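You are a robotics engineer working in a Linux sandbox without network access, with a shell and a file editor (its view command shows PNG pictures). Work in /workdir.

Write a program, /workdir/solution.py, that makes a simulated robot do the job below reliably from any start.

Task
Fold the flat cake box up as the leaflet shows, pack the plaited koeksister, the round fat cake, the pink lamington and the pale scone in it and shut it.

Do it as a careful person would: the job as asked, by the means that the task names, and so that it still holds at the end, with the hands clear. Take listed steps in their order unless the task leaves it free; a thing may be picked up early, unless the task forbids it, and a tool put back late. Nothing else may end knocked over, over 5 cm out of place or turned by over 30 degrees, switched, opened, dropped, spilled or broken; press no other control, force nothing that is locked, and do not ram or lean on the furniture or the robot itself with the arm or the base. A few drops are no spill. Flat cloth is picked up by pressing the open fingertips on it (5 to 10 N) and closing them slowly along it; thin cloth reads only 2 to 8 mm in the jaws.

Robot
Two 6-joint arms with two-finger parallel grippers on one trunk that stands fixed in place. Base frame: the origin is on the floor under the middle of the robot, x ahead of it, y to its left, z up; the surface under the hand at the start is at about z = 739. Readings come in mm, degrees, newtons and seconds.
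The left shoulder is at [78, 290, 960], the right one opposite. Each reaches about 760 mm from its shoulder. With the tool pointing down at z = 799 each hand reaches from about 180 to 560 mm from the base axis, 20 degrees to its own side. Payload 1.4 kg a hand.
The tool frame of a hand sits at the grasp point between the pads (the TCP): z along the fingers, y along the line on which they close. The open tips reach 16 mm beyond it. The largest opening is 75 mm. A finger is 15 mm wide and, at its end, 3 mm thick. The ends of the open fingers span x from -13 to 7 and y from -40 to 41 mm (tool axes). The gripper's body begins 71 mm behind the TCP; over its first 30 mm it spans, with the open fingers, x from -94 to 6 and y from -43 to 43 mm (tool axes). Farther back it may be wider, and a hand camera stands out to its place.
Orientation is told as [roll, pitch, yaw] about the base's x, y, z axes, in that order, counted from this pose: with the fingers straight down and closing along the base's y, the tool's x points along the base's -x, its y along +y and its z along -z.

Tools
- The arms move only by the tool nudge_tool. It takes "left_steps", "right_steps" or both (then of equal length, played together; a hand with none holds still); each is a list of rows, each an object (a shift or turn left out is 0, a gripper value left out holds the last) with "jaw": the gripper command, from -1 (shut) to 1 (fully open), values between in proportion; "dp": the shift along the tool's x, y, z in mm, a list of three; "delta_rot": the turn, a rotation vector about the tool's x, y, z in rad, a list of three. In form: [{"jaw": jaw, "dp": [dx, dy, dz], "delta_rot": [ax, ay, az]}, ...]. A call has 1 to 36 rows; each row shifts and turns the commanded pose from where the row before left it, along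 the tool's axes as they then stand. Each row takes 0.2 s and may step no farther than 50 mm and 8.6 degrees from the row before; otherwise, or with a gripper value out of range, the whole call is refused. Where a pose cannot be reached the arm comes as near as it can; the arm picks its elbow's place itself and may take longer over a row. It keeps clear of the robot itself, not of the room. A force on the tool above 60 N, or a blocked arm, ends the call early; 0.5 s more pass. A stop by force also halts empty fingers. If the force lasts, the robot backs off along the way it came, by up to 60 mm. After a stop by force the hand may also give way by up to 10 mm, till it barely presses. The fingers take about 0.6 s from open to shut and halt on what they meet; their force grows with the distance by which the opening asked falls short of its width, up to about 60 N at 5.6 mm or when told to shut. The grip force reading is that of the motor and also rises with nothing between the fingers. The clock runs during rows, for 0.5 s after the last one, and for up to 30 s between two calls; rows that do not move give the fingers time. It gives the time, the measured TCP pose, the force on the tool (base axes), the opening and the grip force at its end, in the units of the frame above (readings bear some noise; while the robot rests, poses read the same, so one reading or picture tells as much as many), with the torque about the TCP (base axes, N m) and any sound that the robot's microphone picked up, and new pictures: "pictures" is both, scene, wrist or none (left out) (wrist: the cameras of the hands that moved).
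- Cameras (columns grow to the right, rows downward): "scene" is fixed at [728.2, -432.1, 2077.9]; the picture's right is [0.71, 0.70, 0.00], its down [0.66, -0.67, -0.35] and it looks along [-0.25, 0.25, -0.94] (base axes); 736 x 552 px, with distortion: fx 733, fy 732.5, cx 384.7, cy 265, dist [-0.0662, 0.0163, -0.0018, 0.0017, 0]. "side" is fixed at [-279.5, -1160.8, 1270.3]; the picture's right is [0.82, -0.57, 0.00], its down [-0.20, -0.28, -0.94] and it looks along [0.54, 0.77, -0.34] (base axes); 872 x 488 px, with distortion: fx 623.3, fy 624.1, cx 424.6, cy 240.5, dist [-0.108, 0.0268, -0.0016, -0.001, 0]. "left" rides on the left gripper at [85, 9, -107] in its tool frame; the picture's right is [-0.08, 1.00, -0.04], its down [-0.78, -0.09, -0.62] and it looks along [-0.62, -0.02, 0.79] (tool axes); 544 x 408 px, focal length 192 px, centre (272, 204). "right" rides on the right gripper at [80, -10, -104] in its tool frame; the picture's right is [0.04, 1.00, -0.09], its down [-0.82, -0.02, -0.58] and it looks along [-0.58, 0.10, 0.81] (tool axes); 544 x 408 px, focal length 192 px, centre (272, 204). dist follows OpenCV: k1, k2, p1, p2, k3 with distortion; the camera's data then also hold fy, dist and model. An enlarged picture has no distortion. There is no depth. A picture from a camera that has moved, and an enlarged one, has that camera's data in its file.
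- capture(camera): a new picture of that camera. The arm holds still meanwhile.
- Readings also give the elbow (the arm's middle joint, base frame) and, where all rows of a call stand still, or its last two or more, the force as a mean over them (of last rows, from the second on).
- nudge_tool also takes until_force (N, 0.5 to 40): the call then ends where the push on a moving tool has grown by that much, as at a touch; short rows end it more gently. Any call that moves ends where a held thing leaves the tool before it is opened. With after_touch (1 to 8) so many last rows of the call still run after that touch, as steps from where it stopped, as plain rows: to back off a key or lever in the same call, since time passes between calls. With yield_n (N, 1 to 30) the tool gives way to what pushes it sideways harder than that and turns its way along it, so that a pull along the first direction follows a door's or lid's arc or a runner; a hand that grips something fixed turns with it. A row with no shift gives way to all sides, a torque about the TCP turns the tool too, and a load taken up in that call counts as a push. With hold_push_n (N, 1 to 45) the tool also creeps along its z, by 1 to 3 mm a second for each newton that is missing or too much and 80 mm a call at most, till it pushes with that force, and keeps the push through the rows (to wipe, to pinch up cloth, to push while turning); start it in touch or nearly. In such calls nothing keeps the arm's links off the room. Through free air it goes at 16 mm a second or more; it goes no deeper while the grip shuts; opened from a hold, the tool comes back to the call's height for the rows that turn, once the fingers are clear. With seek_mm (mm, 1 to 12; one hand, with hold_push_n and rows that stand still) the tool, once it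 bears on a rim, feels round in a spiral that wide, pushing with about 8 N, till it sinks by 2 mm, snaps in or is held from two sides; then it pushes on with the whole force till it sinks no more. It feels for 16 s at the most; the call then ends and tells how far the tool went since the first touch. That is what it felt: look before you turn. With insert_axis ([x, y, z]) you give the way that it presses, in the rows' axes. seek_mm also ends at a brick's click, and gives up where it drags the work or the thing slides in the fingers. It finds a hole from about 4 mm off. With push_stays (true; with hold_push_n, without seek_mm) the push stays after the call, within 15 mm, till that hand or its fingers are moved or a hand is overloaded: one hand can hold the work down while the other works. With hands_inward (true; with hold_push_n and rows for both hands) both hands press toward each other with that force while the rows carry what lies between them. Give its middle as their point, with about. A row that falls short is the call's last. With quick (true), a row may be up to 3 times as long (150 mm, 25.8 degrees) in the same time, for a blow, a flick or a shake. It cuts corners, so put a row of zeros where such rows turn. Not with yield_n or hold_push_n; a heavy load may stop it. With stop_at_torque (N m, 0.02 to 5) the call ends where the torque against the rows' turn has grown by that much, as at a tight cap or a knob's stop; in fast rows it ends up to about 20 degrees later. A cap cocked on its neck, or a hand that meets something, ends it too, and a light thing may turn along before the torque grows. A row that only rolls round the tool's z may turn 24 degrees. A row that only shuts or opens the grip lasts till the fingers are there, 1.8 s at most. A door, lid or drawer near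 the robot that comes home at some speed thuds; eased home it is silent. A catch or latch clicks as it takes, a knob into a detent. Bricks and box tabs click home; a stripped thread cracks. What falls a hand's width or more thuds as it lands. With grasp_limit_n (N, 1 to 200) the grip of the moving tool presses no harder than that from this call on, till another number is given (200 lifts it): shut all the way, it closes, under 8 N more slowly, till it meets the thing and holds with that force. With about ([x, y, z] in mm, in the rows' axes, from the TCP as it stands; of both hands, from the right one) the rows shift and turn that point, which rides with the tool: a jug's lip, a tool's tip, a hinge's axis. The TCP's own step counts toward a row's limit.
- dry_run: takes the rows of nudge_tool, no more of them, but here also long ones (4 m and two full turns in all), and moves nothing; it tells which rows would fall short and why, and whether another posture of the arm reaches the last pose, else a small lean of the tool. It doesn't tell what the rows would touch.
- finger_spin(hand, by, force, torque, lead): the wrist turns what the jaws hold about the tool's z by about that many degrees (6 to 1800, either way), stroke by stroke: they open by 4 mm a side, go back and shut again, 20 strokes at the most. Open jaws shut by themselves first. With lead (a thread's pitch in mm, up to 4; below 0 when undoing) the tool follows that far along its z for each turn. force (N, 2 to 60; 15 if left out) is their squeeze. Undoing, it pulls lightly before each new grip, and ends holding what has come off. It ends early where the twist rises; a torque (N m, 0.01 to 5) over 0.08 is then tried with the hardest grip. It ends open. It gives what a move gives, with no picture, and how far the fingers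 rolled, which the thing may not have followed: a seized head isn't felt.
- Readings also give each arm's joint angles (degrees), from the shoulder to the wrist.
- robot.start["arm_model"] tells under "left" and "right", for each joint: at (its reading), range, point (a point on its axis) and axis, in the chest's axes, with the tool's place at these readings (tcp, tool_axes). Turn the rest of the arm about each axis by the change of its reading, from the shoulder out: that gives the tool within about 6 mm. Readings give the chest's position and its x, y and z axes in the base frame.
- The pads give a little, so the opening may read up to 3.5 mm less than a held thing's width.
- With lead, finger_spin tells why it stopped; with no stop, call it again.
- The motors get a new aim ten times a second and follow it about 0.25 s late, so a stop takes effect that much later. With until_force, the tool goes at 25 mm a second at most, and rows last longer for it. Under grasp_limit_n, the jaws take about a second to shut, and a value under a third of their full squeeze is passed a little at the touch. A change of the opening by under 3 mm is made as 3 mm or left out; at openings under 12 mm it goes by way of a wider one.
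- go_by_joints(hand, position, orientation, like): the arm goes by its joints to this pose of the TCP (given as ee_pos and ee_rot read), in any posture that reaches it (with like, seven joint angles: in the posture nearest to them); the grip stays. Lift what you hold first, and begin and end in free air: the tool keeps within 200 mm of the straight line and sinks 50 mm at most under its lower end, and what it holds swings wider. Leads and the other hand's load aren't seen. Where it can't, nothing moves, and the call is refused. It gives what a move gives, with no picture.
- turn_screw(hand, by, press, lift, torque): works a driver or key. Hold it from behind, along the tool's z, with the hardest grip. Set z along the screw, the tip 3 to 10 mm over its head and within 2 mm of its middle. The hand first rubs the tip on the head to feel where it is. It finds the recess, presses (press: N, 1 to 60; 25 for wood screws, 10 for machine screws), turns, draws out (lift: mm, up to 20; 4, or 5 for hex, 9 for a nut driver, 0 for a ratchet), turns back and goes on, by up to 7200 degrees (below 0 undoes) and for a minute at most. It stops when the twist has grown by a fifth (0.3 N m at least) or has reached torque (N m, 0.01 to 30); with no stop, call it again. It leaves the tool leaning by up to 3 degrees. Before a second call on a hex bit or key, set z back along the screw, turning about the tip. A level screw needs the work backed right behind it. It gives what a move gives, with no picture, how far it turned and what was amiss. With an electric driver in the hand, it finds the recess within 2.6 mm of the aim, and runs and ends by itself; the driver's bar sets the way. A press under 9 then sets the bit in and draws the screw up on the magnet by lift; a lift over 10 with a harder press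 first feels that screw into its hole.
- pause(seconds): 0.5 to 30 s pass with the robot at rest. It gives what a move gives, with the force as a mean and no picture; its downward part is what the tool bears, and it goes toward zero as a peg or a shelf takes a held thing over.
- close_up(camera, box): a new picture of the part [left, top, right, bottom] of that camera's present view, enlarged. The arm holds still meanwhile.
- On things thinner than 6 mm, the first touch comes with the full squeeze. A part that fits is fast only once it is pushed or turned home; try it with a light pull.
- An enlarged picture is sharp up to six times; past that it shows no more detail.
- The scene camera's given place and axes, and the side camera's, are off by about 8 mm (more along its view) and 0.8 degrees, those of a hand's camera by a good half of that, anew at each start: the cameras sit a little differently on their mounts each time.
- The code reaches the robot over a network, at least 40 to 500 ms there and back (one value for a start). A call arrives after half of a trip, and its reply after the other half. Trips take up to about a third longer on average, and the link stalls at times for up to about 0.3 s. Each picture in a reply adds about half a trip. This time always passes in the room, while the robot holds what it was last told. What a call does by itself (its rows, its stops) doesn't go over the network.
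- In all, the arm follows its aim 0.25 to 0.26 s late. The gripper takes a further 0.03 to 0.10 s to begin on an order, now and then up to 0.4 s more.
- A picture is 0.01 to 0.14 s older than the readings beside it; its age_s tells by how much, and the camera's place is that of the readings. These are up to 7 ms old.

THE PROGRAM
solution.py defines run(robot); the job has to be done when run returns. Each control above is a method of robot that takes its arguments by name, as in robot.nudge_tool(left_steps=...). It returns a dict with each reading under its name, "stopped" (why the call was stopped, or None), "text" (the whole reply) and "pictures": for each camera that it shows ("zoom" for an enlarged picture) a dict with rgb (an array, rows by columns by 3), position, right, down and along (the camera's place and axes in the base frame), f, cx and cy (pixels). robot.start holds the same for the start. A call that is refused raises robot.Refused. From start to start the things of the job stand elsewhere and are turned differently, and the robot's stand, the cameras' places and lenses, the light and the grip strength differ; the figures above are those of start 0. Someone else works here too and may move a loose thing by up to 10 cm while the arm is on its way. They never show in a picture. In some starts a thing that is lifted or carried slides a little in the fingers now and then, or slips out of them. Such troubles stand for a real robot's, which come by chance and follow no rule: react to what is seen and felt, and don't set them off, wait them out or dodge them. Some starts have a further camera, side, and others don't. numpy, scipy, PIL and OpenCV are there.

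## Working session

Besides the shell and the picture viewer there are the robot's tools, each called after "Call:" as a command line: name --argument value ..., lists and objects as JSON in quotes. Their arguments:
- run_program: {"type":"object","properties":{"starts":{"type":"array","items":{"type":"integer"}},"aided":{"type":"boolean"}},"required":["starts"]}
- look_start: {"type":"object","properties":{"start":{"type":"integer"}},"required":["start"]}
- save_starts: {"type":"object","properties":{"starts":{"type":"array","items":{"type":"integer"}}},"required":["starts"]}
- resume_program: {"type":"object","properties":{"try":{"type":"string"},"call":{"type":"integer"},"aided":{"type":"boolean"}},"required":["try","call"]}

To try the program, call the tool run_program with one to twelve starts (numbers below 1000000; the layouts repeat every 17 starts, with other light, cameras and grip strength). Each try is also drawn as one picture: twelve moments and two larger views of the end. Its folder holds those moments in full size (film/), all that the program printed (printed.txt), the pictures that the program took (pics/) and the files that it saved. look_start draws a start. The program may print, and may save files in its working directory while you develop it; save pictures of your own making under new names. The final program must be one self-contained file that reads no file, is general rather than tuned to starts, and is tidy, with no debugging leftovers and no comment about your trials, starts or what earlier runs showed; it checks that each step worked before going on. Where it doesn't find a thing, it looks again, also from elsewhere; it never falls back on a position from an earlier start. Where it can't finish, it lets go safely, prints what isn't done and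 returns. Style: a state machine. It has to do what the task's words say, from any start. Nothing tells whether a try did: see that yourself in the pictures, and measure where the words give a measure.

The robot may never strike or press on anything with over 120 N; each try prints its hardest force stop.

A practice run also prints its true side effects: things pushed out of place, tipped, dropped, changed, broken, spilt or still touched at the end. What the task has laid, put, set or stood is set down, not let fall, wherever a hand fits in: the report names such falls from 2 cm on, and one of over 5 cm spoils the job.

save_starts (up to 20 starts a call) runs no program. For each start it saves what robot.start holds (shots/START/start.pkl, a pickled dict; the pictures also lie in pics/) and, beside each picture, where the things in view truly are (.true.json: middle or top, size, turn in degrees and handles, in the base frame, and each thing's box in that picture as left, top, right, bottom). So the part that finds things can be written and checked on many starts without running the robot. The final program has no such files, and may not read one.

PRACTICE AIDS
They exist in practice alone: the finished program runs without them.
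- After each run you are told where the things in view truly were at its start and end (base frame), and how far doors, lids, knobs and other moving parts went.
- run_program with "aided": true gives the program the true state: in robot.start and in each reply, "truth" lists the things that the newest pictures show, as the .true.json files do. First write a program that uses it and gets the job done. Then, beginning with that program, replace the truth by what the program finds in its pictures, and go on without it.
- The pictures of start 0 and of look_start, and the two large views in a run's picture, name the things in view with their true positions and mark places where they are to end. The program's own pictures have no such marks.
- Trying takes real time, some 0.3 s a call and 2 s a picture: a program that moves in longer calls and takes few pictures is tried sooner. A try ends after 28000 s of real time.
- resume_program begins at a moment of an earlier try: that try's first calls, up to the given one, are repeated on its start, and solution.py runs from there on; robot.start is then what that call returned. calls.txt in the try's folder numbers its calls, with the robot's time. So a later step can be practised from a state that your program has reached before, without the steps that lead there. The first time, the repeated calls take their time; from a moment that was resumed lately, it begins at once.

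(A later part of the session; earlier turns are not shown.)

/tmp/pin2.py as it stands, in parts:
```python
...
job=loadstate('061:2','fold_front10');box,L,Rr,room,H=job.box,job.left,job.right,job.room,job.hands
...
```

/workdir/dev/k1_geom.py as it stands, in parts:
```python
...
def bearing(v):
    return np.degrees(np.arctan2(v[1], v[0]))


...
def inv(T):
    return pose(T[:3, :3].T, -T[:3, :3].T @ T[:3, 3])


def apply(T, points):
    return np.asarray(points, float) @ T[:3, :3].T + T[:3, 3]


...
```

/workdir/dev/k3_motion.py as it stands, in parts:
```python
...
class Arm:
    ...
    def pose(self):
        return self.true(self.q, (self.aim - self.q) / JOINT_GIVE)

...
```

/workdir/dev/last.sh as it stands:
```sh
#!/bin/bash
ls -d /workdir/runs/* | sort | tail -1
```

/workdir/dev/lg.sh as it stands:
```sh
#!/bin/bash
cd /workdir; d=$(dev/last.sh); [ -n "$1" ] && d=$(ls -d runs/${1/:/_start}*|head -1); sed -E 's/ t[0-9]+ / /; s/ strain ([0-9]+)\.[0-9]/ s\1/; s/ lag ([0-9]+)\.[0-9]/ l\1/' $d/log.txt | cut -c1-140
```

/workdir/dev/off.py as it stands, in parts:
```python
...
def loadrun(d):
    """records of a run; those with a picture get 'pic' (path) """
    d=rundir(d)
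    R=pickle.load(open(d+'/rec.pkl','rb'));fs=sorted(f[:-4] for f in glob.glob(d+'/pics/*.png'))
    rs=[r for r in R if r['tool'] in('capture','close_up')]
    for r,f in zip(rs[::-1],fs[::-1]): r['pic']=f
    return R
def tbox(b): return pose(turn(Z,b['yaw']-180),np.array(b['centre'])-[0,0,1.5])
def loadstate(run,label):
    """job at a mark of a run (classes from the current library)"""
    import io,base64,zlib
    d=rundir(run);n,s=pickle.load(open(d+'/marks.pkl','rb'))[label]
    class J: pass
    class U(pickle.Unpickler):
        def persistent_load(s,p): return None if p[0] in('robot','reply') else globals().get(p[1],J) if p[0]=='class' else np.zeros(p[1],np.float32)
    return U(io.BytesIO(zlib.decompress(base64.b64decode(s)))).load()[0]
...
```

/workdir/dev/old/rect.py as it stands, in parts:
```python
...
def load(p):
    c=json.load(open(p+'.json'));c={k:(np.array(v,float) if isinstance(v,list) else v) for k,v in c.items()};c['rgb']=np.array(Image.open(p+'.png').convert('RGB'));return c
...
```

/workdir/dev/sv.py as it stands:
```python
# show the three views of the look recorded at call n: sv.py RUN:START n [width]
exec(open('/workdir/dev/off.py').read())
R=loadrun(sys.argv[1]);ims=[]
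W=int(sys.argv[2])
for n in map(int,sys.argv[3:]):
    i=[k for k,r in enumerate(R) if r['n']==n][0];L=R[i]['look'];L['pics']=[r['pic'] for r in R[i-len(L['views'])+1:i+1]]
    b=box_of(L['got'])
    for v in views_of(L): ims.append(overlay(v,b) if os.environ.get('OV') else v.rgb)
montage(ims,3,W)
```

```bash
cd /workdir; dev/lg.sh 074:10 | awk '/^#597/{f=1} f' | head -60 | cut -c1-110; python3 - <<'E'
exec(open('/workdir/dev/off.py').read())
R=loadrun('074:10')
for r in R:
    if r['n']==555: print(r['text'][:700])
E
dev/lg.sh 074:16 | awk '/^#642/{f=1} f' | head -14 | cut -c1-110; grep -n "CAKE_SEATS =" -A3 dev/k6_cakes.py; grep -n "CAKE" dev/k4_scene.py dev/k6_cakes.py | head -20
```

```text
#597 r[5 -52 56] F[-1 -2 -3] w75 |416,-82 y-1 s9 l2
#598 r[5 -53 56] F[-5 -6 5] w75 |418,-80 y0 s12 l3
#599 l[8 55 72] F[4 1 2] w32 s14 l4
#600 l[8 56 72] F[7 -3 0] w32 |416,-78 y2 Fl98 s11 l5
#601 l[9 60 73] F[2 -2 0] w32 |412,-74 y4 Fl93 s7 l7
#602 l[12 89 80] F[2 -2 -1] w32 |411,-66 y5 Fl92 s1 l10
#603 r[4 -62 57] F[-1 0 0] w75 |415,-63 y5 s14 l7
#604 r[3 -61 58] F[-3 -1 4] w75 |419,-62 y5 s23 l10
#605 r[2 -60 58] F[-1 0 7] w75 |421,-62 y5 L81 s33 l11
#606 r[3 -59 60] F[-3 -2 8] w75 |425,-61 y5 s46 l16
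#607 r[2 -61 62] F[-1 -2 -1] w75 |428,-57 y5 L80
TROUBLE something holds the right hand back
== shut2 607 cpu 208.9
#608 l[-6 81 80] F[0 -1 0] w32
#609 r[-18 -68 125] F[1 0 -1] w75 |429,-55 y5 L78
#610 r[-18 -68 125] F[0 -1 0] w75
#611 r[-220 -153 187] F[1 -4 -3] w75 B86
#612 l[-151 229 190] F[3 -2 1] w75 |427,-63 y7 B48 L46 Fl65
see q0.51 5s ERR:nFE=84(90) ERR:Fl=72(65)
see q0.52 6s ERR:nFE=84(90)
place [ 417.9 -132.3  744.9] -2.0
TROUBLE the right hand can't get at the far side
== shut3 618 cpu 220.9
#619 l[-151 229 190] F[1 0 0] w75
#620 r[-222 -137 187] F[2 1 2] w75
see q0.51 4s ERR:nFE=84(90)
place [ 429.9 -132.3  744.9] 1.0
TROUBLE the right hand can't get at the far side
== shut4 623 cpu 225.7
#624 l[-151 229 190] F[0 0 0] w75
#625 r[-222 -137 187] F[0 1 1] w75
see q0.51 6s ERR:nFE=84(90)
stance front 14.0 [ 0.  81.5  0. ] [-9.4  0.  -3.4]
#629 l[6 79 77] F[0 -1 2] w4
#630 l[7 79 57] F[2 0 8] w3
stance back 11.6 [  0.  -81.5   0. ] [ 8.7 -0.  -5. ]
#631 r[-18 -173 162] F[1 -1 1] w2
#632 r[5 -135 146] F[0 -1 1] w2
#633 r[5 -115 140] F[0 -1 0] w2 s1 l0
#634 r[6 -111 135] F[-1 -3 4] w2 B49 s2 l1
#635 r[7 -99 113] F[-1 -1 2] w40 B56 L49 s0 l2
#636 r[5 -97 87] F[-1 -1 2] w75 B60 L51 s1 l1
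#637 r[4 -90 85] F[-3 -1 3] w75 |428,-63 y8 B64 s5 l6
#638 r[3 -76 71] F[1 -3 0] w75 |431,-60 y10 F90 B78 L49 s8 l4
#639 r[-1 -75 67] F[2 -2 -2] w75 s8 l5
#640 r[-2 -69 66] F[1 -1 -4] w75 B82 L51 s8 l3
#641 r[-2 -64 66] F[2 -1 -3] w75 B85 L53 s7 l1
#642 r[-3 -60 66] F[-2 -2 -4] w75 B88 L55 s5 l2
#643 r[-3 -57 63] F[1 -1 -2] w75 B89 L60 s3 l3
#644 r[-2 -53 61] F[3 -1 -1] w75 B90 L64 s1 l2
#645 r[-2 -55 61] F[0 -1 -2] w75 L66 s1 l1
#646 l[8 117 67] F[-2 -1 -1] w4 |431,-59 y10 F90 B90
#647 l[-145 236 189] F[1 -1 -2] w74
see q0.50 2s
stance front 14.0 [ 0.  81.5  0. ] [-9.4  0.  -3.4]
#650 l[6 86 136] F[0 0 1] w32 L66
#651 l[9 68 120] F[2 -1 2] w32 s3 l3
#652 l[7 63 108] F[-1 3 2] w32 B87 L69 Fl66 s3 l1
#653 l[6 60 104] F[-1 2 1] w32 |431,-58 y10 B85 L72 Fl73 s3 l1
#654 l[6 57 98] F[-3 4 1] w32 L73 Fl82 s4 l2
t: 1340.6
left_ee_pos: [426.8, -34.1, 812.4]
left_ee_rot: [-53.7, -13.3, 11.9]
left_wrist_force: [1.3, -0.1, 8.3]
left_moment: [-0.08, 0.04, 0.0]
left_width: 1.6
left_grasp_force: 0.0
left_joint angles: [29.0, 40.7, 0.0, 112.7, -21.0, 58.6, 48.2]
left_elbow: [227.9, 207.2, 1159.8]
right_ee_pos: [191.1, -259.6, 1240.7]
right_ee_rot: [-28.4, -61.5, 53.7]
right_wrist_force: [0.7, 0.2, 2.0]
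right_moment: [0.01, -0.03, -0.1]
right_width: 3.5
right_grasp_force: 0.1
right_joint angles: [5.2, -43.9, 0.0, 81.1, 78.6, 74.7, -21.8]
right_elbow: [-102.9, -315.1, 1150.0]
right hand out of reach, approached as far as the arm can: row 6 (row 6: the arm can't take that pose from this posture; short by 10.0 
#642 t1737
#643 r[5 -64 85] F[2 0 -4] w75
#644 r[-164 -264 194] F[1 -1 -1] w75
#645 l[-175 287 193] F[2 -2 -1] w75
see q0.57 5s ERR:nW=100(92) ERR:Fl=49(85)
== shut 648 cpu 216.6
TROUBLE the flap or a wing is outside the box
== check_lid1 648 cpu 216.7
#649 l[-176 286 193] F[-1 2 0] w75
#650 r[-164 -264 194] F[0 0 -1] w75
see q0.57 5s ERR:nW=100(92) ERR:Fl=32(85)
TROUBLE the flap or a wing is outside the box
== check_lid2 653 cpu 222.1
#654 l[-175 286 193] F[1 0 1] w75
8:CAKE_SEATS = (("round cake", (36, -36)), ("round cake", (-36, -36)), ("lamington", (47, 26)), ("koeksister", (-26, 24)))
9-PAD = np.array([-4.0, 0.0, 8.0])
10-SOFT_GRIP = 3.0
11-
dev/k6_cakes.py:7:CAKE_SIZES = {"round cake": (51.0, 51.0, 27.5), "lamington": (44.0, 44.0, 27.0), "koeksister": (86.0, 30.0, 21.0)}
dev/k6_cakes.py:8:CAKE_SEATS = (("round cake", (36, -36)), ("round cake", (-36, -36)), ("lamington", (47, 26)), ("koeksister", (-26, 24)))
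dev/k6_cakes.py:40:        outline = cv2.convexHull((cake_shape(kind) * CAKE_SIZES[kind])[:, :2].astype(np.float32))[:, 0]
dev/k6_cakes.py:53:        where[:3, 3] = *cast(where[None, :3, 3], eye, floor + CAKE_SIZES[kind][2] / 2)[0, :2], floor
dev/k6_cakes.py:54:        cakes.append(Cake(kind, where, np.array(CAKE_SIZES[kind])))
```

```bash
cd /workdir; python3 - <<'E'
exec(open('/workdir/dev/off.py').read())
R=loadrun('074:10')
for r in R:
    if r['n'] in (564,595,606,615):
        T=r['truth'];B=tbox(T['flat cake box'])
        print(r['n'],[(k[14:],t.get('now'),t.get('n')) for k,t in T.items() if k.startswith('flat cake box ') and 'now' in t])
        for k,t in T.items():
            if not k.startswith('flat') and 'centre' in t and np.abs(apply(inv(B),t['centre'])[:2]).max()<100: print('   ',k,apply(inv(B),t['centre']),t.get('size'),t.get('yaw'),t.get('tilt'),t.get('n'))
E
python3 dev/sv.py 074:10 500 564 615
```

```text
564 [('right front ear', 89.6, 564), ('right side', 90.5, 564), ('front wall', 89.5, 564), ('wall top', 92.4, 564), ('inner wall', 86.8, 564), ('right back ear', 91.1, 564), ('back wall', 28.1, 564), ('left front ear', 89.6, 560), ('left side', 90.4, 560), ('right lid wing', 97.8, 564), ('lid', -0.4, 564), ('left back ear', 88.7, 560), ('lid flap', 55.9, 564), ('left lid wing', 98.7, 552)]
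    plaited koeksister [-23.43  24.59  13.5 ] [91.0, 32.0, 21.0] -2.0 0 564
    round fat cake [ 35.64 -36.38  17.5 ] [51.0, 51.0, 29.0] 145.0 0 564
    pink lamington [54.57 24.96 17.5 ] [48.0, 42.0, 28.0] -91.0 0 564
    pale scone [-37.37 -36.66  16.5 ] [52.0, 52.0, 27.0] 167.0 0 564
595 [('right front ear', 89.6, 595), ('right side', 90.5, 586), ('front wall', 89.5, 595), ('wall top', 92.4, 595), ('inner wall', 86.8, 595), ('right back ear', 89.7, 595), ('back wall', 86.3, 595), ('left front ear', 89.6, 595), ('left side', 90.4, 586), ('right lid wing', 97.7, 591), ('lid', 79.8, 595), ('left back ear', 89.4, 595), ('lid flap', 99.1, 595), ('left lid wing', 98.7, 590)]
    plaited koeksister [-23.42  23.59  13.5 ] [91.0, 32.0, 21.0] -1.0 0 595
    round fat cake [ 35.66 -37.38  17.5 ] [51.0, 51.0, 29.0] 146.0 0 595
    pink lamington [54.57 24.96 16.5 ] [48.0, 42.0, 28.0] -91.0 0 595
    pale scone [-36.35 -37.64  16.5 ] [52.0, 52.0, 27.0] 167.0 0 595
606 [('right front ear', 89.6, 606), ('right side', 90.5, 586), ('front wall', 89.4, 606), ('wall top', 92.4, 606), ('inner wall', 86.8, 606), ('right back ear', 89.4, 606), ('back wall', 86.5, 606), ('left front ear', 89.6, 606), ('left side', 90.4, 586), ('right lid wing', 97.7, 591), ('lid', 81.8, 606), ('left back ear', 89.4, 606), ('lid flap', 92.4, 606), ('left lid wing', 98.7, 590)]
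    plaited koeksister [-22.9   25.09  13.5 ] [91.0, 32.0, 21.0] 4.0 0 606
    round fat cake [ 34.89 -37.18  17.5 ] [51.0, 51.0, 29.0] 151.0 0 606
    pink lamington [54.42 25.35 15.5 ] [48.0, 42.0, 28.0] -86.0 1 606
    pale scone [-37.36 -36.88  16.5 ] [52.0, 52.0, 27.0] 173.0 0 606
615 [('right front ear', 89.6, 615), ('right side', 90.5, 615), ('front wall', 89.5, 615), ('wall top', 92.4, 615), ('inner wall', 86.8, 615), ('right back ear', 89.2, 615), ('back wall', 47.6, 615), ('left front ear', 89.6, 611), ('left side', 90.4, 586), ('right lid wing', 97.6, 615), ('lid', 46.0, 615), ('left back ear', 89.4, 608), ('lid flap', 64.7, 615), ('left lid wing', 98.4, 611)]
    plaited koeksister [-23.   26.   13.5] [91.0, 32.0, 21.0] 6.0 0 615
    round fat cake [ 35.8  -36.64  17.5 ] [51.0, 51.0, 29.0] 154.0 0 615
    pink lamington [54.76 27.53 17.5 ] [48.0, 42.0, 28.0] -83.0 0 615
    pale scone [-36.76 -36.79  16.5 ] [52.0, 52.0, 27.0] 175.0 0 615
```

View /workdir/pics/m.png

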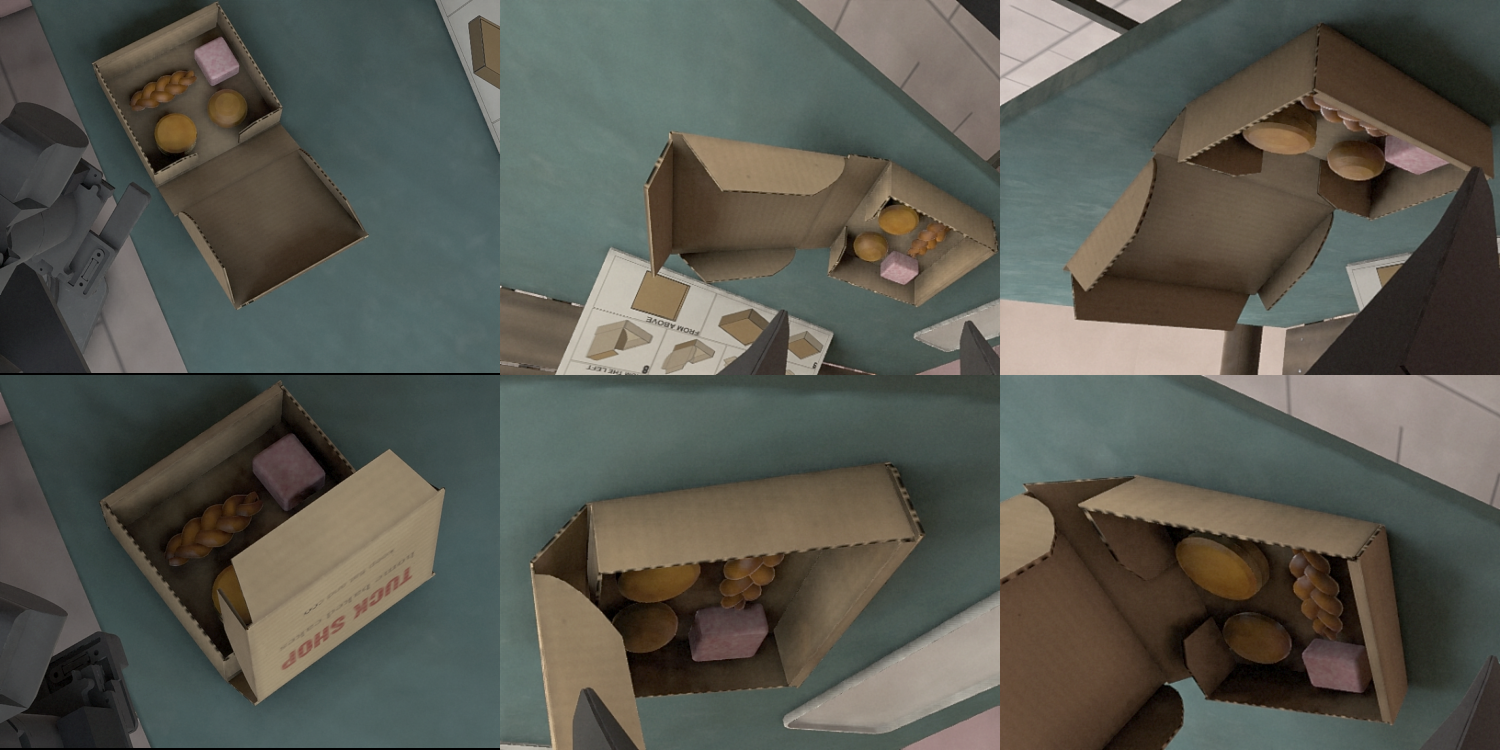

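```bash
cd /workdir
cat dev/k6_cakes.py
```

```text
# ---------------------------------------------------------------- the cakes

# A cake's frame lies under its middle, with x along its length.
Cake = namedtuple("Cake", "kind pose size")
CAKE_SIZES = {"round cake": (51.0, 51.0, 27.5), "lamington": (44.0, 44.0, 27.0), "koeksister": (86.0, 30.0, 21.0)}
CAKE_SEATS = (("round cake", (36, -36)), ("round cake", (-36, -36)), ("lamington", (47, 26)), ("koeksister", (-26, 24)))
PAD = np.array([-4.0, 0.0, 8.0])
SOFT_GRIP = 3.0


def cake_shape(kind):
    """Points on the surface of a cake of unit size."""
    around = np.array([heading(angle)[:2] for angle in range(0, 360, 15)])
    squareness, rings = {"round cake": (2, ((0, 0.85), (0.3, 1), (0.6, 0.95), (0.85, 0.7), (1, 0.3))),
                         "lamington": (9, ((0, 1), (0.9, 1), (1, 0.9))),
                         "koeksister": (2.6, ((0, 0.7), (0.5, 1), (1, 0.7)))}[kind]
    around = around / np.linalg.norm(around, squareness, axis=1, keepdims=True) / 2
    return np.concatenate([lifted(around * width, z) for z, width in rings])


def redness(rgb, palette, light):
    """From 0 to 1, by how much each pixel is redder than card would be; all the cakes are."""
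    excess = rgb[..., 0] + 6 - (rgb[..., 1] + 6) * np.exp(palette.card[0])
    return np.clip((excess / light - 0.02) / 0.12, 0, 1).astype(np.float32)


def find_cakes(view, kinds, floor, low, high, blocks):
    """Those of the cakes that show between two corners of the table, beside the blocks."""
    plan, eye = Plan(view, floor + 14, low, high, 1.5), view.pose[:3, 3]
    free = plan.shown.astype(np.uint8)
    for block in blocks:
        corners = cast(apply(block.pose, list(itertools.product((-1, 1), repeat=3)) * (block.half + 1)), eye, floor + 14)
        cv2.fillPoly(free, [cv2.convexHull(((corners - plan.points[0, 0]) / plan.cell)[:, 1::-1].round().astype(np.int32))], 0)
    red = redness(plan.rgb, view.palette, np.median(plan.rgb[plan.shown, 1]))
    pink = plan.tint[..., 1] > view.palette.card[1] + 0.15

    def match(kind):
        outline = cv2.convexHull((cake_shape(kind) * CAKE_SIZES[kind])[:, :2].astype(np.float32))[:, 0]
        shown = red * (pink == (kind == "lamington"))
        where, score = plan.match(shown * free, (1 - shown) * free, [outline], range(0, 180, 180 if kind == "round cake" else 5), (30, 7))
        return score, kind, where, outline

    cakes, kinds = [], list(kinds)
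    while kinds:
        score, kind, where, outline = max(map(match, set(kinds)), key=lambda found: found[0])
        log('  ',kind[0],where[:2,3].round().astype(int),score*10)
        if score < 0.35:
            break
        kinds.remove(kind)
        free[within(1.1 * outline, apply(inv(where), plan.points.reshape(-1, 3))).reshape(free.shape)] = 0
        where[:3, 3] = *cast(where[None, :3, 3], eye, floor + CAKE_SIZES[kind][2] / 2)[0, :2], floor
        cakes.append(Cake(kind, where, np.array(CAKE_SIZES[kind])))
    return cakes


def cake_shift(view, cake):
    """How far from its supposed place a cake shows, or None where it doesn't show close by."""
    red = redness(cv2.GaussianBlur(view.rgb, (0, 0), 1.0), view.palette, np.median(view.rgb[..., 1]))
    surface = apply(cake.pose, cake_shape(cake.kind) * cake.size)
    rim = surface[cv2.convexHull(view.project(surface).astype(np.float32), returnPoints=False).ravel()]
    rim = np.concatenate([np.linspace(a, b, int(np.linalg.norm(a - b) / 3) + 1, False) for a, b in zip(rim, np.roll(rim, 1, 0))])

    def contrast(shift):
        inner, outer = (view.project(rim.mean(0) + shift + np.multiply.outer(scales, rim - rim.mean(0)))
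                        for scales in ((0.6, 0.8, 0.92), (1.08, 1.2)))
        return view.sample(inner, red).mean() - view.sample(outer, red).mean()

    best = max((np.array([x, y, 0.0]) for x, y in itertools.product(range(-16, 17, 2), repeat=2)), key=contrast)
    log('  shift',best,contrast(best)*10)
    return best if contrast(best) > 0.25 and np.linalg.norm(best) < 13 else None


def cake_block(cake):
    return Block(shifted(cake.pose, cake.size[2] / 2 * Z), cake.size * ((0.44, 0.44, 0.5) if cake.kind == "round cake" else 0.5))


class Packer:
    """The moves that pack cakes."""

    def __init__(self, rig, room):
        self.rig, self.room = rig, room

    def worth(self, arm, steps, without=()):
        """How well the arm can take these steps, its fingers keeping clear of cakes and walls too; below 0 it can't."""
        ease = self.room.ease(arm, steps, without)
        if ease < 0:
            return -np.inf
        fingers = hand_balls(steps[0].opening, arm.mount)[:2 * len(FINGER_BALLS)]
        room = block_gap(np.c_[apply(steps[0].pose, fingers[:, :3]), fingers[:, 3]], self.room.blocks(("tray", "bottom", *without)))
        return 10 + min(ease, 10) + 2 * min(room, 5)

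    @staticmethod
    def aloft(arm, hold):
        """Where the arm lifts a cake to from a hold, high enough to pass over the box's walls."""
        return Step(shifted(hold.pose, 70 * Z + 12 * unit((ARM_FOOT[arm.side] - hold.pose[:3, 3]) * (1, 1, 0))))

    def holds(self, arm, cake, spare):
        """For each pitch and roll of the hand, the worth of its best hold on a cake, and that hold."""
        along, home = bearing(cake.pose[:, 0]), bearing(ARM_FOOT[arm.side] - cake.pose[:3, 3])
        backs = {"round cake": home + np.arange(-60, 61, 20), "lamington": along + np.arange(0, 360, 90),
                 "koeksister": along + np.array([0, 180])}[cake.kind]
        best = {}
        rolls = (-22, -11, 0, 11, 22) if cake.kind == "lamington" else (-12, -6, 0, 6, 12)
        for pitch, roll, back in itertools.product((5, 15, 25, 34), rolls, backs):
            opening = min(FULL_OPENING, cake.size[1] + spare + abs(roll) / 4)
            T = placed(attitude(back, pitch, roll), cake.pose[:3, 3] + 0.45 * cake.size[2] * Z, PAD)
            step = above(Step(T, opening), max(0, cake.pose[2, 3] + 3 - apply(T, tip_corners(opening))[:, 2].min()))
            stretch = max(0, 56 - arm.joints(step)[0][2])
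            worth = (self.worth(arm, [step, above(step, 50), self.aloft(arm, step)])
                     - abs(roll) / 4 - abs(pitch - 20) / 10 - stretch / 3)
            if stretch < 14 and worth > best.get((pitch, roll), (0, None))[0]:
                best[pitch, roll] = (worth, step)
        return best

    def plan(self, arm, cake, seat):
        """The holds in which the arm takes a cake and sets it down on a seat, or None."""
        surface = apply(seat, cake_shape(cake.kind) * cake.size)
        if block_gap(np.c_[surface, np.zeros(len(surface))], list(self.room.fixtures.values())) < -5:
            return None
        takes = self.holds(arm, cake, 20)
        puts = self.holds(arm, cake._replace(pose=seat), 9) if takes else {}
        pairs = [(takes[a][0] + puts[b][0] - tilt / 2, takes[a][1], above(puts[b][1], cake.size[0] / 3 * sind(tilt)))
                 for a, b in itertools.product(takes, puts) for tilt in [np.hypot(*np.subtract(a, b))] if tilt < 23]
        log('plan',cake.kind,len(takes),len(puts),max([p[0] for p in pairs],default=0.0))
        return max(pairs, key=lambda pair: pair[0])[1:] if pairs else None

    def carry(self, arm, cake, take, put):
        """Look at a cake again from just above it, take it softly, and set it down."""
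        self.room.go(arm, above(take, 45), rest=1, grasp_limit_n=FULL_GRIP)
        shift = cake_shift(self.rig.look(arm.side), cake)
        if shift is None:
            raise Trouble("the %s isn't where it was" % cake.kind)
        take = Step(shifted(take.pose, shift / 2), take.opening)
        self.rig.move(arm, [above(take, 25), take], 12)
        sink = abs(take.pose[2, 1]) * (take.opening - cake.size[1] - 6) / 2
        self.rig.move(arm, [above(take, -sink)._replace(opening=cake.size[1] + 11)], 2)
        self.grip_softly(arm, cake)
        try:
            self.rig.move(arm, [above(take, 4), above(take, 12), above(take, 50), self.aloft(arm, take)], 10, 0)
            self.check_hold(arm, cake)
            self.room.go(arm, self.aloft(arm, put), 24)
        except Trouble:
            if arm.width > cake.size[1] / 2 and gap(arm.pose, take.pose)[0] < 85:
                self.set_down(arm, take)
            raise
        self.check_hold(arm, cake)
        self.set_down(arm, put)

    @staticmethod
    def check_hold(arm, cake):
        if arm.width < cake.size[1] / 2:
            raise Trouble("the %s isn't in the fingers" % cake.kind)

    def grip_softly(self, arm, cake):
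        """Shut the jaws on a cake with a force that doesn't dent it; where they barely hold it, shut them anew."""
        self.rig.move(arm, [], opening=0, rest=11, grasp_limit_n=SOFT_GRIP)
        if arm.grip < SOFT_GRIP / 3:
            self.rig.move(arm, [], opening=arm.width + 8, rest=3)
            self.rig.move(arm, [], opening=0, rest=14)
        self.check_hold(arm, cake)

    def set_down(self, arm, hold):
        self.rig.move(arm, [above(hold, 50), above(hold, 12), hold], 10, 0)
        self.rig.move(arm, [hold] * 4 + [above(hold, 50), self.aloft(arm, hold)], 12, min(FULL_OPENING, arm.width + 13))

    def shift_tray(self, arm, to):
        """Take the tray by its rim and slide it to a pose."""
        tray = self.room.fixtures["tray"]
        ways = []
        for point, normal in zip(*outline_samples(rectangle(2 * tray.half[:2] - 12), 38)):
            for back, pitch, roll, opening in itertools.product((90, -90), (0, 15, 30), (-20, -10, 0, 10, 20), (24, 44)):
                T = placed(attitude(bearing(normal) + back, pitch, roll), (*point, TRAY_FLOOR + pitch / 12))
                way = [Step(blend(tray.pose, to, s) @ T, opening) for s in (0, 0.5, 1)]
                lever = cross(apply(tray.pose, T[:3, 3]) - tray.pose[:3, 3], unit(to[:3, 3] - tray.pose[:3, 3]))[2]
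                worth = self.worth(arm, way[::2] + [above(step, 45) for step in way[::2]])
                ways.append((worth - abs(lever) / 12 - pitch / 8 + opening * (0.15 - abs(roll) / 100), way))
        worth, way = max(ways, key=lambda pair: pair[0])
        log('tray',worth,way[0].pose[:3,3],way[0].pose[:3,2]*10)
        if worth < -10:
            raise Trouble("the %s hand can't get at the tray" % arm.side)
        self.room.go(arm, above(way[0], 45), grasp_limit_n=FULL_GRIP)
        self.rig.move(arm, [way[0], way[0]._replace(force=-1.5 * Z)], 12)
        self.rig.move(arm, [], opening=0, rest=5, grasp_limit_n=20)
        if arm.width < 1.5:
            raise Trouble("the tray's rim isn't in the fingers")
        self.rig.move(arm, way[1:], 8, 0, rest=2)
        self.rig.move(arm, [Step(arm.pose)], opening=0)
        self.rig.move(arm, [Step(arm.pose)] * 3 + [above(Step(arm.pose), 45)], 12, 24)
        self.room.fixtures["tray"] = tray._replace(pose=to)
```

```bash
cd /workdir; cat dev/k4_track.py; sed -n 60,112p dev/k2_vision.py
```

```text
# ---------------------------------------------------------------- following the box as it is folded

NAMES = list(PANELS)
TRIED_FOLDS = {**{name: np.arange(-80 if "ear" in name else 0, 112, 3.5) for name in NAMES[1:]}, "front": np.arange(0, 94, 3),
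               "top": np.arange(0, 91, 30), "inner": np.arange(0, 128, 3.5), "back": np.arange(0, 93, 2), "lid": np.arange(0, 98, 1.5)}
DIRECTIONS = 16


def blank_map():
    """The number of the panel at each square millimetre of the flat blank, or -1; the origin is at (400, 400)."""
    numbers = np.full((800, 800), -1, np.int32)
    for k, panel in enumerate(PANELS.values()):
        low, high = panel[3].min(0).astype(int) - 1, panel[3].max(0).astype(int) + 1
        cells = np.mgrid[low[0]:high[0], low[1]:high[1]].reshape(2, -1)
        numbers[tuple(cells[:, within(panel[3], cells.T + 0.5)] + 400)] = k
    return numbers


BLANK_MAP = blank_map()


def panel_at(points):
    cells = np.clip(points + 400, 0, 799).astype(int)
    return BLANK_MAP[cells[..., 0], cells[..., 1]]


def blank_edges():
    """Points on both faces along the cut edges, and on the outer face along the creases: panels, places, normals, parents."""
    rows = []
    for k, (parent, _, _, outline) in enumerate(PANELS.values()):
        for count, (point, normal) in enumerate(zip(*outline_samples(outline, 4.5))):
            beyond = panel_at(point + normal)
            if beyond < 0 or (NAMES[beyond] == parent and count % 2 == 0):
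                rows.append((k, (*point, count % 2 * CARD), (*normal, 0), beyond))
    return map(np.array, zip(*rows))


EDGE_PANELS, EDGE_POINTS, EDGE_NORMALS, EDGE_PARENTS = blank_edges()
EDGE_CREASES = EDGE_PARENTS >= 0
OUTLINES = np.array([lifted(np.pad(panel[3], ((0, 12 - len(panel[3])), (0, 0)), "edge"), CARD / 2) for panel in PANELS.values()])


class Shape:
    """The box's edges in the room."""

    def __init__(self, where, folds):
        self.frames = where @ np.array(list(panel_poses(folds).values()))
        self.outlines = OUTLINES @ self.frames[:, :3, :3].transpose(0, 2, 1) + self.frames[:, None, :3, 3]
        self.turns = self.frames[EDGE_PANELS, :3, :3]
        self.points = self.turned(EDGE_POINTS) + self.frames[EDGE_PANELS, :3, 3]
        self.flanks = np.where(EDGE_CREASES[:, None], -self.frames[EDGE_PARENTS, :3, 2], self.turned(EDGE_NORMALS))
        self.faces = self.turns[..., 2] * np.sign(EDGE_POINTS[:, 2:] - CARD / 2)
        self.tangents = self.turned(EDGE_NORMALS[:, (1, 0, 2)] * (-1, 1, 0))
        self.sharp = ~EDGE_CREASES | (np.array([folds[name] for name in NAMES])[EDGE_PANELS] > 25)

    def turned(self, vectors):
        return np.einsum("nij,nj->ni", self.turns, vectors)

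    def seen_from(self, eye):
        """The numbers of the edge points that no panel hides from the eye."""
        rays = eye - self.points
        facing = np.flatnonzero(self.sharp & (((rays * self.flanks).sum(1) > 0) | ((rays * self.faces).sum(1) > 0)))
        local = (np.r_[[eye], self.points[facing]] - self.frames[:, None, :3, 3]) @ self.frames[:, :3, :3] - CARD / 2 * Z
        eyes, points = local[:, :1], local[:, 1:]
        share = points[..., 2] / (points[..., 2] - eyes[..., 2] + 1e-9)
        met = panel_at(points[..., :2] + share[..., None] * (eyes - points)[..., :2])
        return facing[~((met == np.arange(len(NAMES))[:, None]) & (met != EDGE_PANELS[facing]) & (share > 0) & (share < 1)).any(0)]


class Edges:
    """How strong an edge of card a view shows at each pixel and in each direction; above 1 it stands out from the grain."""

    def __init__(self, view):
        self.view, self.camera = view, view.pose
        tint = chroma(cv2.GaussianBlur(view.rgb, (0, 0), 1.5))
        card, bare = view.palette.is_card(tint), view.palette.is_table(tint)
        self.plain = ndimage.maximum_filter(card | bare, 5)
        self.card = cv2.resize(card.astype(np.float32) - bare, None, fx=0.25, fy=0.25, interpolation=cv2.INTER_AREA)
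        near_card = ndimage.maximum_filter(ndimage.minimum_filter(card, 3), 15)
        roots = cv2.GaussianBlur(np.sqrt(view.rgb + 4) @ np.float32([(0.4, 1), (0.4, -1), (0.2, 0)]), (0, 0), 0.8)
        slopes = [cv2.Sobel(roots, -1, *order) for order in ((1, 0), (0, 1))]
        offsets = np.stack(np.mgrid[-5:6, -5:6][::-1], -1)
        layers = []
        for normal in (heading(180 * k / DIRECTIONS)[:2].astype(np.float32) for k in range(DIRECTIONS)):
            stroke = np.exp(-2 * (offsets @ normal) ** 2 - (offsets ** 2).sum(-1) / 24)
            across = cv2.filter2D(slopes[0] * normal[0] + slopes[1] * normal[1], -1, stroke / stroke.sum())
            layers.append(cv2.magnitude(*cv2.split(across)))
        self.strength = np.array(layers) * near_card / np.float32(3.5 * np.median(layers[0]) + 0.2)
        self.nearby = np.array([cv2.GaussianBlur(cv2.dilate(layer ** 2 / (1 + layer ** 2), np.ones((3, 3))), (0, 0), 1.0)
                                for layer in self.strength])

    def expected(self, shape):
        """The edge points that should show: their numbers, pixels, normals in the picture, directions and lengths."""
        seen = shape.seen_from(self.camera[:3, 3])
        pixels, ahead = self.view.project(shape.points[seen] + np.multiply.outer((0, 1), shape.tangents[seen]), self.camera)
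        shown = self.view.shows(pixels, 4)
        normals = (ahead - pixels)[shown, ::-1] * (-1, 1)
        lengths = np.linalg.norm(normals, axis=1) + 1e-9
        directions = np.round(np.arctan2(normals[:, 1], normals[:, 0]) / np.pi * DIRECTIONS).astype(int) % DIRECTIONS
        return seen[shown], pixels[shown], normals / lengths[:, None], directions, np.minimum(lengths, 1)

    def cells(self, pixels):
        columns, rows = np.moveaxis(np.clip(pixels.round().astype(int), 0, np.array(self.plain.shape[::-1]) - 1), -1, 0)
        return rows, columns

    def support(self, shape):
        """For each panel, how much the picture speaks for its place, and how much of its edge should show."""
        seen, pixels, _, directions, lengths = self.expected(shape)
        cells = self.cells(pixels)
        lengths = lengths * self.plain[cells]
        votes = self.nearby[(directions, *cells)] - np.where(EDGE_CREASES[seen], 0.3, 0.45)
        return np.array([np.bincount(EDGE_PANELS[seen], weights, len(NAMES)) for weights in (votes * lengths, lengths)])

    def cover(self, shape):
        """How many square millimetres more of card than of table show within the box's outline."""
        inside = np.zeros(self.card.shape, np.uint8)
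        for outline in np.clip(self.view.project(shape.outlines, self.camera) - 1, -4000, 4000).astype(np.int32):
            cv2.fillConvexPoly(inside, outline, 1, shift=2)
        depth = np.linalg.norm(shape.points.mean(0) - self.camera[:3, 3])
        return np.vdot(self.card, inside) * (4 * depth / self.view.focal[0]) ** 2

    def aim(self, shape, reach, toll):
        """The turn of the camera, by some pixels at a toll for each, that lays the expected edges best on those that show."""
        _, pixels, _, directions, lengths = self.expected(shape)
        shifts = np.mgrid[-reach:reach + 1:2, -reach:reach + 1:2].reshape(2, -1).T
        scores = self.nearby[(directions, *self.cells(pixels + shifts[:, None]))] @ lengths - toll * np.linalg.norm(shifts, axis=1)
        right, down = np.degrees(shifts[np.argmax(scores)] / self.view.focal)
        return scores.max(), np.array([0, 0, 0, down, -right, 0])

    def matches(self, shape, reach):
        """The edge points that show within some pixels of their places: their numbers, where they show, and normals."""
        seen, pixels, normals, directions, lengths = self.expected(shape)
        offsets = np.arange(-reach - 0.5, reach + 0.6, 0.5)
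        lines = pixels[:, None] + offsets[:, None] * normals[:, None]
        strength = ndimage.map_coordinates(self.strength, np.broadcast_arrays(directions[:, None], lines[..., 1], lines[..., 0]), order=1)
        peaks = strength[:, 1:-1] * (strength[:, 1:-1] > np.maximum(strength[:, :-2], strength[:, 2:]))
        best = np.argmax(np.minimum(peaks, 3) / (1 + 2 * (offsets[1:-1] / reach) ** 2), 1)
        good = np.flatnonzero((peaks[np.arange(len(best)), best] > 0.9) & (lengths > 0.2))
        return seen[good], lines[good, best[good] + 1], normals[good]


class Tracker:
    """Fits the box's pose and folds to the scene camera's view, which comes first, and to those of the hands."""

    CAMERA_PLAY = np.array([1.5, 1.5, 1.5, 0.3, 0.3, 0.3])

    def __init__(self, box, folds, pictures):
        self.pose, self.folds, self.thought = box.pose, dict(folds), dict(folds)
        self.fast = box.fast()
        self.pictures, self.slack = pictures, np.zeros((len(pictures), 6))
        self.place_cameras()

    def merits(self, folds):
        """How much speaks for these folds in all, against those that were thought, and for each panel by itself."""
        shape = Shape(self.pose, folds)
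        votes = sum(picture.support(shape)[0] for picture in self.pictures)
        changes = np.abs([folds[name] - self.thought[name] for name in NAMES])
        return (votes.sum() + sum(picture.cover(shape) for picture in self.pictures) / 600
                - (5 * np.minimum(changes / 15, 1) + 0.02 * changes).sum()), *votes

    def locate(self):
        """Find the box roughly by its outline against the table."""
        view, middle = self.pictures[0].view, self.pose[:3, 3]
        plan = Plan(view, middle[2], middle - 520, middle + 520)
        outlines = [apply(inv(self.pose), cast(outline, view.pose[:3, 3], middle[2]))[:, :2] for outline in Shape(self.pose, self.folds).outlines]
        self.pose = plan.match(view.palette.is_card(plan.tint), view.palette.is_table(plan.tint), outlines,
                               bearing(self.pose[:, 0]) + np.arange(-72, 73, 6), (20, 16))[0]

    def align(self):
        """Lay the box's edges on those in the scene camera's view, and then aim the hands' cameras at them."""
        trials = [self.pose @ slid((0, 0, angle)) for angle in range(-8, 9)]
        (_, slack), where = max(((self.pictures[0].aim(Shape(T, self.folds), 50, 0.1), T) for T in trials), key=lambda trial: trial[0][0])
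        camera = self.pictures[0].camera
        middle = apply(camera @ small_pose(-slack) @ inv(camera), where[None, :3, 3])
        self.pose = pose(where[:3, :3], cast(middle, camera[:3, 3], where[2, 3])[0])
        self.refine(4, 1, 0)
        self.slack[1:] = [picture.aim(Shape(self.pose, self.folds), 18, 1)[1] for picture in self.pictures[1:]]
        self.place_cameras()
        self.refine(4, len(self.pictures), 0)

    def refine(self, reach, count, fold_play):
        """One round of fitting to the edges found in the first so many pictures."""
        found = [picture.matches(Shape(self.pose, self.folds), reach) for picture in self.pictures[:count]]
        play = np.r_[8, 8, 3, [fold_play * (name not in self.fast) for name in NAMES[1:]], np.zeros(6), np.tile(self.CAMERA_PLAY, len(self.slack) - 1)]

        def changed(v):
            shift, bends, slack = np.split(v * play, [3, len(NAMES) + 2])
            return self.pose @ slid(shift), {name: self.folds[name] + bend for name, bend in zip(NAMES, (0, *bends))}, self.slack + slack.reshape(-1, 6)

        def misses(v):
            where, folds, slack = changed(v)
            points = Shape(where, folds).points
            return np.concatenate([((picture.view.project(points[seen], picture.view.pose @ small_pose(off)) - pixels) * normals).sum(1)
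                                   for picture, off, (seen, pixels, normals) in zip(self.pictures, slack, found)])

        v = np.zeros(len(play))
        now = misses(v)
        slopes = np.array([misses(0.01 * row) - now if scale else 0 * now for row, scale in zip(np.eye(len(v)), play)]) / 0.01
        drift = np.r_[0, 0, 0, [(self.folds[name] - self.thought[name]) / (fold_play or 1) for name in NAMES[1:]], (self.slack / self.CAMERA_PLAY).ravel()]
        for scale in np.linspace(reach, reach / 3, 6):
            weighted = 0.2 * slopes / (1 + ((now + v @ slopes) / scale) ** 2) ** 2
            v = -np.linalg.solve(weighted @ slopes.T + np.eye(len(v)), weighted @ now + drift)
        self.pose, self.folds, self.slack = changed(v)
        self.place_cameras()

    def place_cameras(self):
        for picture, off in zip(self.pictures, self.slack):
            picture.camera = picture.view.pose @ small_pose(off)

    def search(self, name, folds):
        """The folds with the best angles for a crease and for those beyond it, and their merit."""
        angles = np.r_[folds[name], TRIED_FOLDS[name]]
        merits = np.array([self.merits({**folds, name: angle}) for angle in angles])
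        beyond = [other for other in NAMES if PANELS[other][0] == name and other not in self.fast]
        own, chosen = merits[:, 1 + NAMES.index(name)], [np.argmax(merits[:, 0])]
        for k in np.argsort(-own):
            if beyond and len(chosen) < 3 + (name == "top") and np.abs(angles[chosen] - angles[k]).min() > 4 * len(chosen) - 2:
                chosen.append(k)
        results = []
        for k in chosen:
            result = {**folds, name: angles[k]}, merits[k, 0]
            for other in beyond:
                result = self.search(other, result[0])
            results.append(result)
        return max(results, key=lambda result: result[1])

    def fit(self):
        """Gives how well the pictures bear the result out."""
        self.locate()
        self.align()
        for _ in range(2):
            before = self.folds
            for name in NAMES:
                if PANELS[name][0] == "bottom" and name not in self.fast:
                    self.folds = self.search(name, self.folds)[0]
            news = {name: self.folds[name] for name in NAMES if abs(self.folds[name] - before[name]) > 4}
            self.thought.update(news)
            for reach in (4, 3, 3):
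                self.refine(reach, len(self.pictures), 10)
            if not news:
                break
        votes, lengths = sum(picture.support(Shape(self.pose, self.folds)).sum(1) for picture in self.pictures)
        return votes / (lengths + 1)


def track(box, views):
    """Bring the box's pose and folds up to date; tells whether the views show it well enough."""
    pictures, best = [Edges(view) for view in views], (-1, None)
    springy = ("back", "lid") if box.locked else ("front", "top", "inner")
    for folds in (box.folds, {**box.folds, **{name: 0.62 * box.folds[name] for name in springy}}):
        tracker = Tracker(box, folds, pictures)
        best = max(best, (tracker.fit(), tracker), key=lambda pair: pair[0])
        if best[0] > 0.41:
            break
    quality, tracker = best
    box.last=best#DBG
    box.pose = tracker.pose
    if quality > 0.3:
        box.folds.update(tracker.folds)
    return quality > 0.3
    return poses


class Box:
    """Where the box lies and how far each crease is folded."""

    def __init__(self, where):
        self.pose = where
        self.folds, self.touched, self.locked = dict.fromkeys(PANELS, 0.0), [], False

    def fast(self):
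        """The panels whose folds can't have changed."""
        return [name for name in (*WALLS, *WINGS, "flap") if name not in self.touched] + list(LOCKED_PANELS if self.locked else ())

    def frames(self):
        return {name: self.pose @ T for name, T in panel_poses(self.folds).items()}

    def points(self, margin=0.0):
        """Points along the panels' edges, closer on the one last touched, and spread out level by a margin."""
        points = np.concatenate([apply(T, lifted(outline_samples(PANELS[name][3], 5 if name in self.touched[-1:] else 30)[0], CARD))
                                 for name, T in self.frames().items()])
        return points + margin * unit((points - points.mean(0)) * (1, 1, 0))

    def blocks(self):
        blocks = {}
        for name, frame in self.frames().items():
            low, high = PANELS[name][3].min(0), PANELS[name][3].max(0)
            blocks[name] = Block(frame @ pose(p=(*(low + high) / 2, CARD / 2)), np.r_[high - low, CARD] / 2)
        return blocks


def lifted(points, z):
    return np.c_[points, np.broadcast_to(z, len(points))]


def cast(points, eye, z):
    """Where points fall on the level z, as seen from the eye."""
    return eye + (points - eye) * (z - eye[2]) / (points - eye)[:, 2:]


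def outline_samples(outline, step):
    """Points along an outline that runs counter-clockwise, with their outward normals."""
    points, normals = [], []
    for a, b in zip(outline, np.roll(outline, -1, 0)):
        count = int(np.linalg.norm(b - a) / step)
        for s in (np.arange(count) + 0.5) / max(count, 1):
            points.append(a + s * (b - a))
            normals.append(unit([b[1] - a[1], a[0] - b[0]]))
    return np.array(points), np.array(normals)


def within(outline, points):
    a, b = outline[:, None], np.roll(outline, -1, 0)[:, None]
```

```bash
cd /workdir; cat > dev/seats.py <<'E'
exec(open('/workdir/dev/off.py').read())
import re
for d in sorted(sum([glob.glob(f'/workdir/runs/{r}_*') for r in sys.argv[1:]],[])):
    M=pickle.load(open(d+'/marks.pkl','rb'))
    if 'pack' not in M: continue
    n=M['pack'][0];R=pickle.load(open(d+'/rec.pkl','rb'));r=[r for r in R if r['n']<=n][-1]
    T=r['truth']
    if not T: continue
    B=tbox(T['flat cake box']);name=os.path.basename(d);job=loadstate(name.replace('_start',':'),'pack')
    seen=[apply(inv(job.box.pose),job.room.fixtures[k].pose[:3,3])[:2] for k in range(4)]
    s=name[:3]+':'+name[9:].ljust(6)
    for k in ('plaited koeksister','pink lamington','round fat cake','pale scone'):
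        t=T[k];p=apply(inv(B),t['centre'])[:2];e=min(seen,key=lambda q:np.linalg.norm(q-p))-p
        s+=f" {k[:2]}({p[0]:4.0f},{p[1]:4.0f}) e({e[0]:3.0f},{e[1]:3.0f})"
        if k[:2] in('pl','pi'): s+=f" a{(t['yaw']-bearing(B[:,0])+90)%180-90:4.0f} {t['size'][0]:.0f}x{t['size'][1]:.0f}"
        if t.get('tilt',0)>4: s+=f" TILT{t['tilt']}"
    print(s)
E
python3 dev/seats.py 070 074; grep -h -i -E "dent|broken|side effect|pushed|dropped|fell" runs/07[04]*/printed.txt | head
```

```text
070:1      pl( -33,  26) e(  1, -2) a   0 91x32 pi(  45,  28) e( -3,  6) a -90 48x42 ro( -39, -39) e(  2,  0) pa(  35, -34) e( -3,  2)
070:11     pl( -25,  24) e( -1, -2) a   0 87x31 pi(  47,  26) e( -0, -0) a  -1 43x37 ro(  36, -37) e(  0, -2) pa( -36, -31) e(  5,  5)
070:13     pl( -26,  26) e( -0, -0) a   1 83x29 pi(  54,  28) e( -4, -1) a   0 48x41 ro( -35, -33) e(  3,  5) pa(  38, -35) e( -2,  0)
070:2      pl( -27,  25) e(  0, -1) a  -1 87x31 pi(  53,  27) e( -1,  2) a   0 44x38 ro( -37, -36) e(  2,  1) pa(  36, -37) e(  1,  3)
070:3      pl( -27,  26) e(  4, -1) a  -1 92x32 pi(  52,  29) e( -1, -1) a   0 45x39 ro( -38, -36) e(  5, -0) pa(  37, -40) e( -2,  1)
070:4      pl( -26,  26) e( -0, -1) a   0 86x30 pi(  46,  27) e( -2, -2) a  -3 43x37 ro( -35, -34) e(  1,  2) pa(  34, -33) e( -1,  0)
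070:5      pl( -26,  27) e( -4, -3) a  -2 94x33 pi(  47,  25) e( -0, -1) a  -1 45x39 ro( -36, -32) e(  2,  3) pa(  37, -33) e(  1,  0)
070:7      pl( -23,  25) e(  2,  1) a   0 89x31 pi(  54,  26) e( -1,  1) a -90 46x40 ro(  37, -37) e( -1, -0) pa( -38, -37) e( -1, -1)
070:8      pl( -26,  25) e(  2,  1) a   0 86x30 pi(  52,  26) e(  0,  1) a -90 47x41 ro(  37, -36) e(  1,  1) pa( -36, -34) e(  2,  1)
070:9      pl( -24,  26) e( -0, -2) a   0 89x31 pi(  46,  27) e( -2, -4) a   0 46x40 ro(  37, -40) e( -0,  3) pa( -37, -32) e(  3, -0)
074:10     pl( -22,  24) e( -3, -0) a  -1 91x32 pi(  56,  25) e( -3, -6) a -90 48x42 ro(  36, -37) e( -1,  1) pa( -36, -37) e(  0,  2)
074:1020   pl( -21,  25) e( -4, -3) a  -1 92x32 pi(  49,  24) e( -5,  1) a  -2 49x42 ro( -35, -37) e(  5, -3) pa(  39, -34) e( -0,  0)
074:14     pl( -25,  26) e(  2, -1) a   0 86x30 pi(  46,  28) e(  1, -1) a -90 44x38 ro(  38, -34) e(  0, -2) pa( -35, -36) e(  1, -0)
074:15     pl( -23,  26) e(  1,  0) a  -3 84x30 TILT180 pi(  48,  25) e(  5,  0) a  -1 46x40 ro( -36, -33) e(  4, -2) pa(  37, -39) e(  1,  1)
074:16     pl( -23,  24) e(  1, -0) a   0 84x30 pi(  45,  19) e(  4, -1) a  -1 45x39 ro( -38, -38) e(  3,  1) pa(  37, -35) e(  3,  2)
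074:3      pl( -24,  26) e( -4, -1) a   0 92x32 pi(  48,  30) e( -2, -1) a   1 45x39 ro( -39, -36) e(  5,  1) pa(  38, -36) e( -2, -1)
074:4321   pl( -27,  26) e(  1, -1) a   0 92x32 pi(  49,  27) e( -0,  1) a  -6 45x39 ro( -38, -36) e(  5, -0) pa(  36, -36) e(  1,  2)
074:6      pl( -26,  27) e( -4, -2) a   0 93x33 pi(  49,  20) e( -5,  1) a  -2 48x42 ro(  41, -38) e( -1,  2) pa( -36, -36) e(  1,  1)
074:7      pl( -23,  27) e( -3, -2) a   1 89x31 pi(  52,  28) e(  0,  1) a -89 46x40 ro(  39, -36) e( -2,  0) pa( -35, -35) e( -1, -3)
Trouble in shutting the lid: the right arm fell short
```

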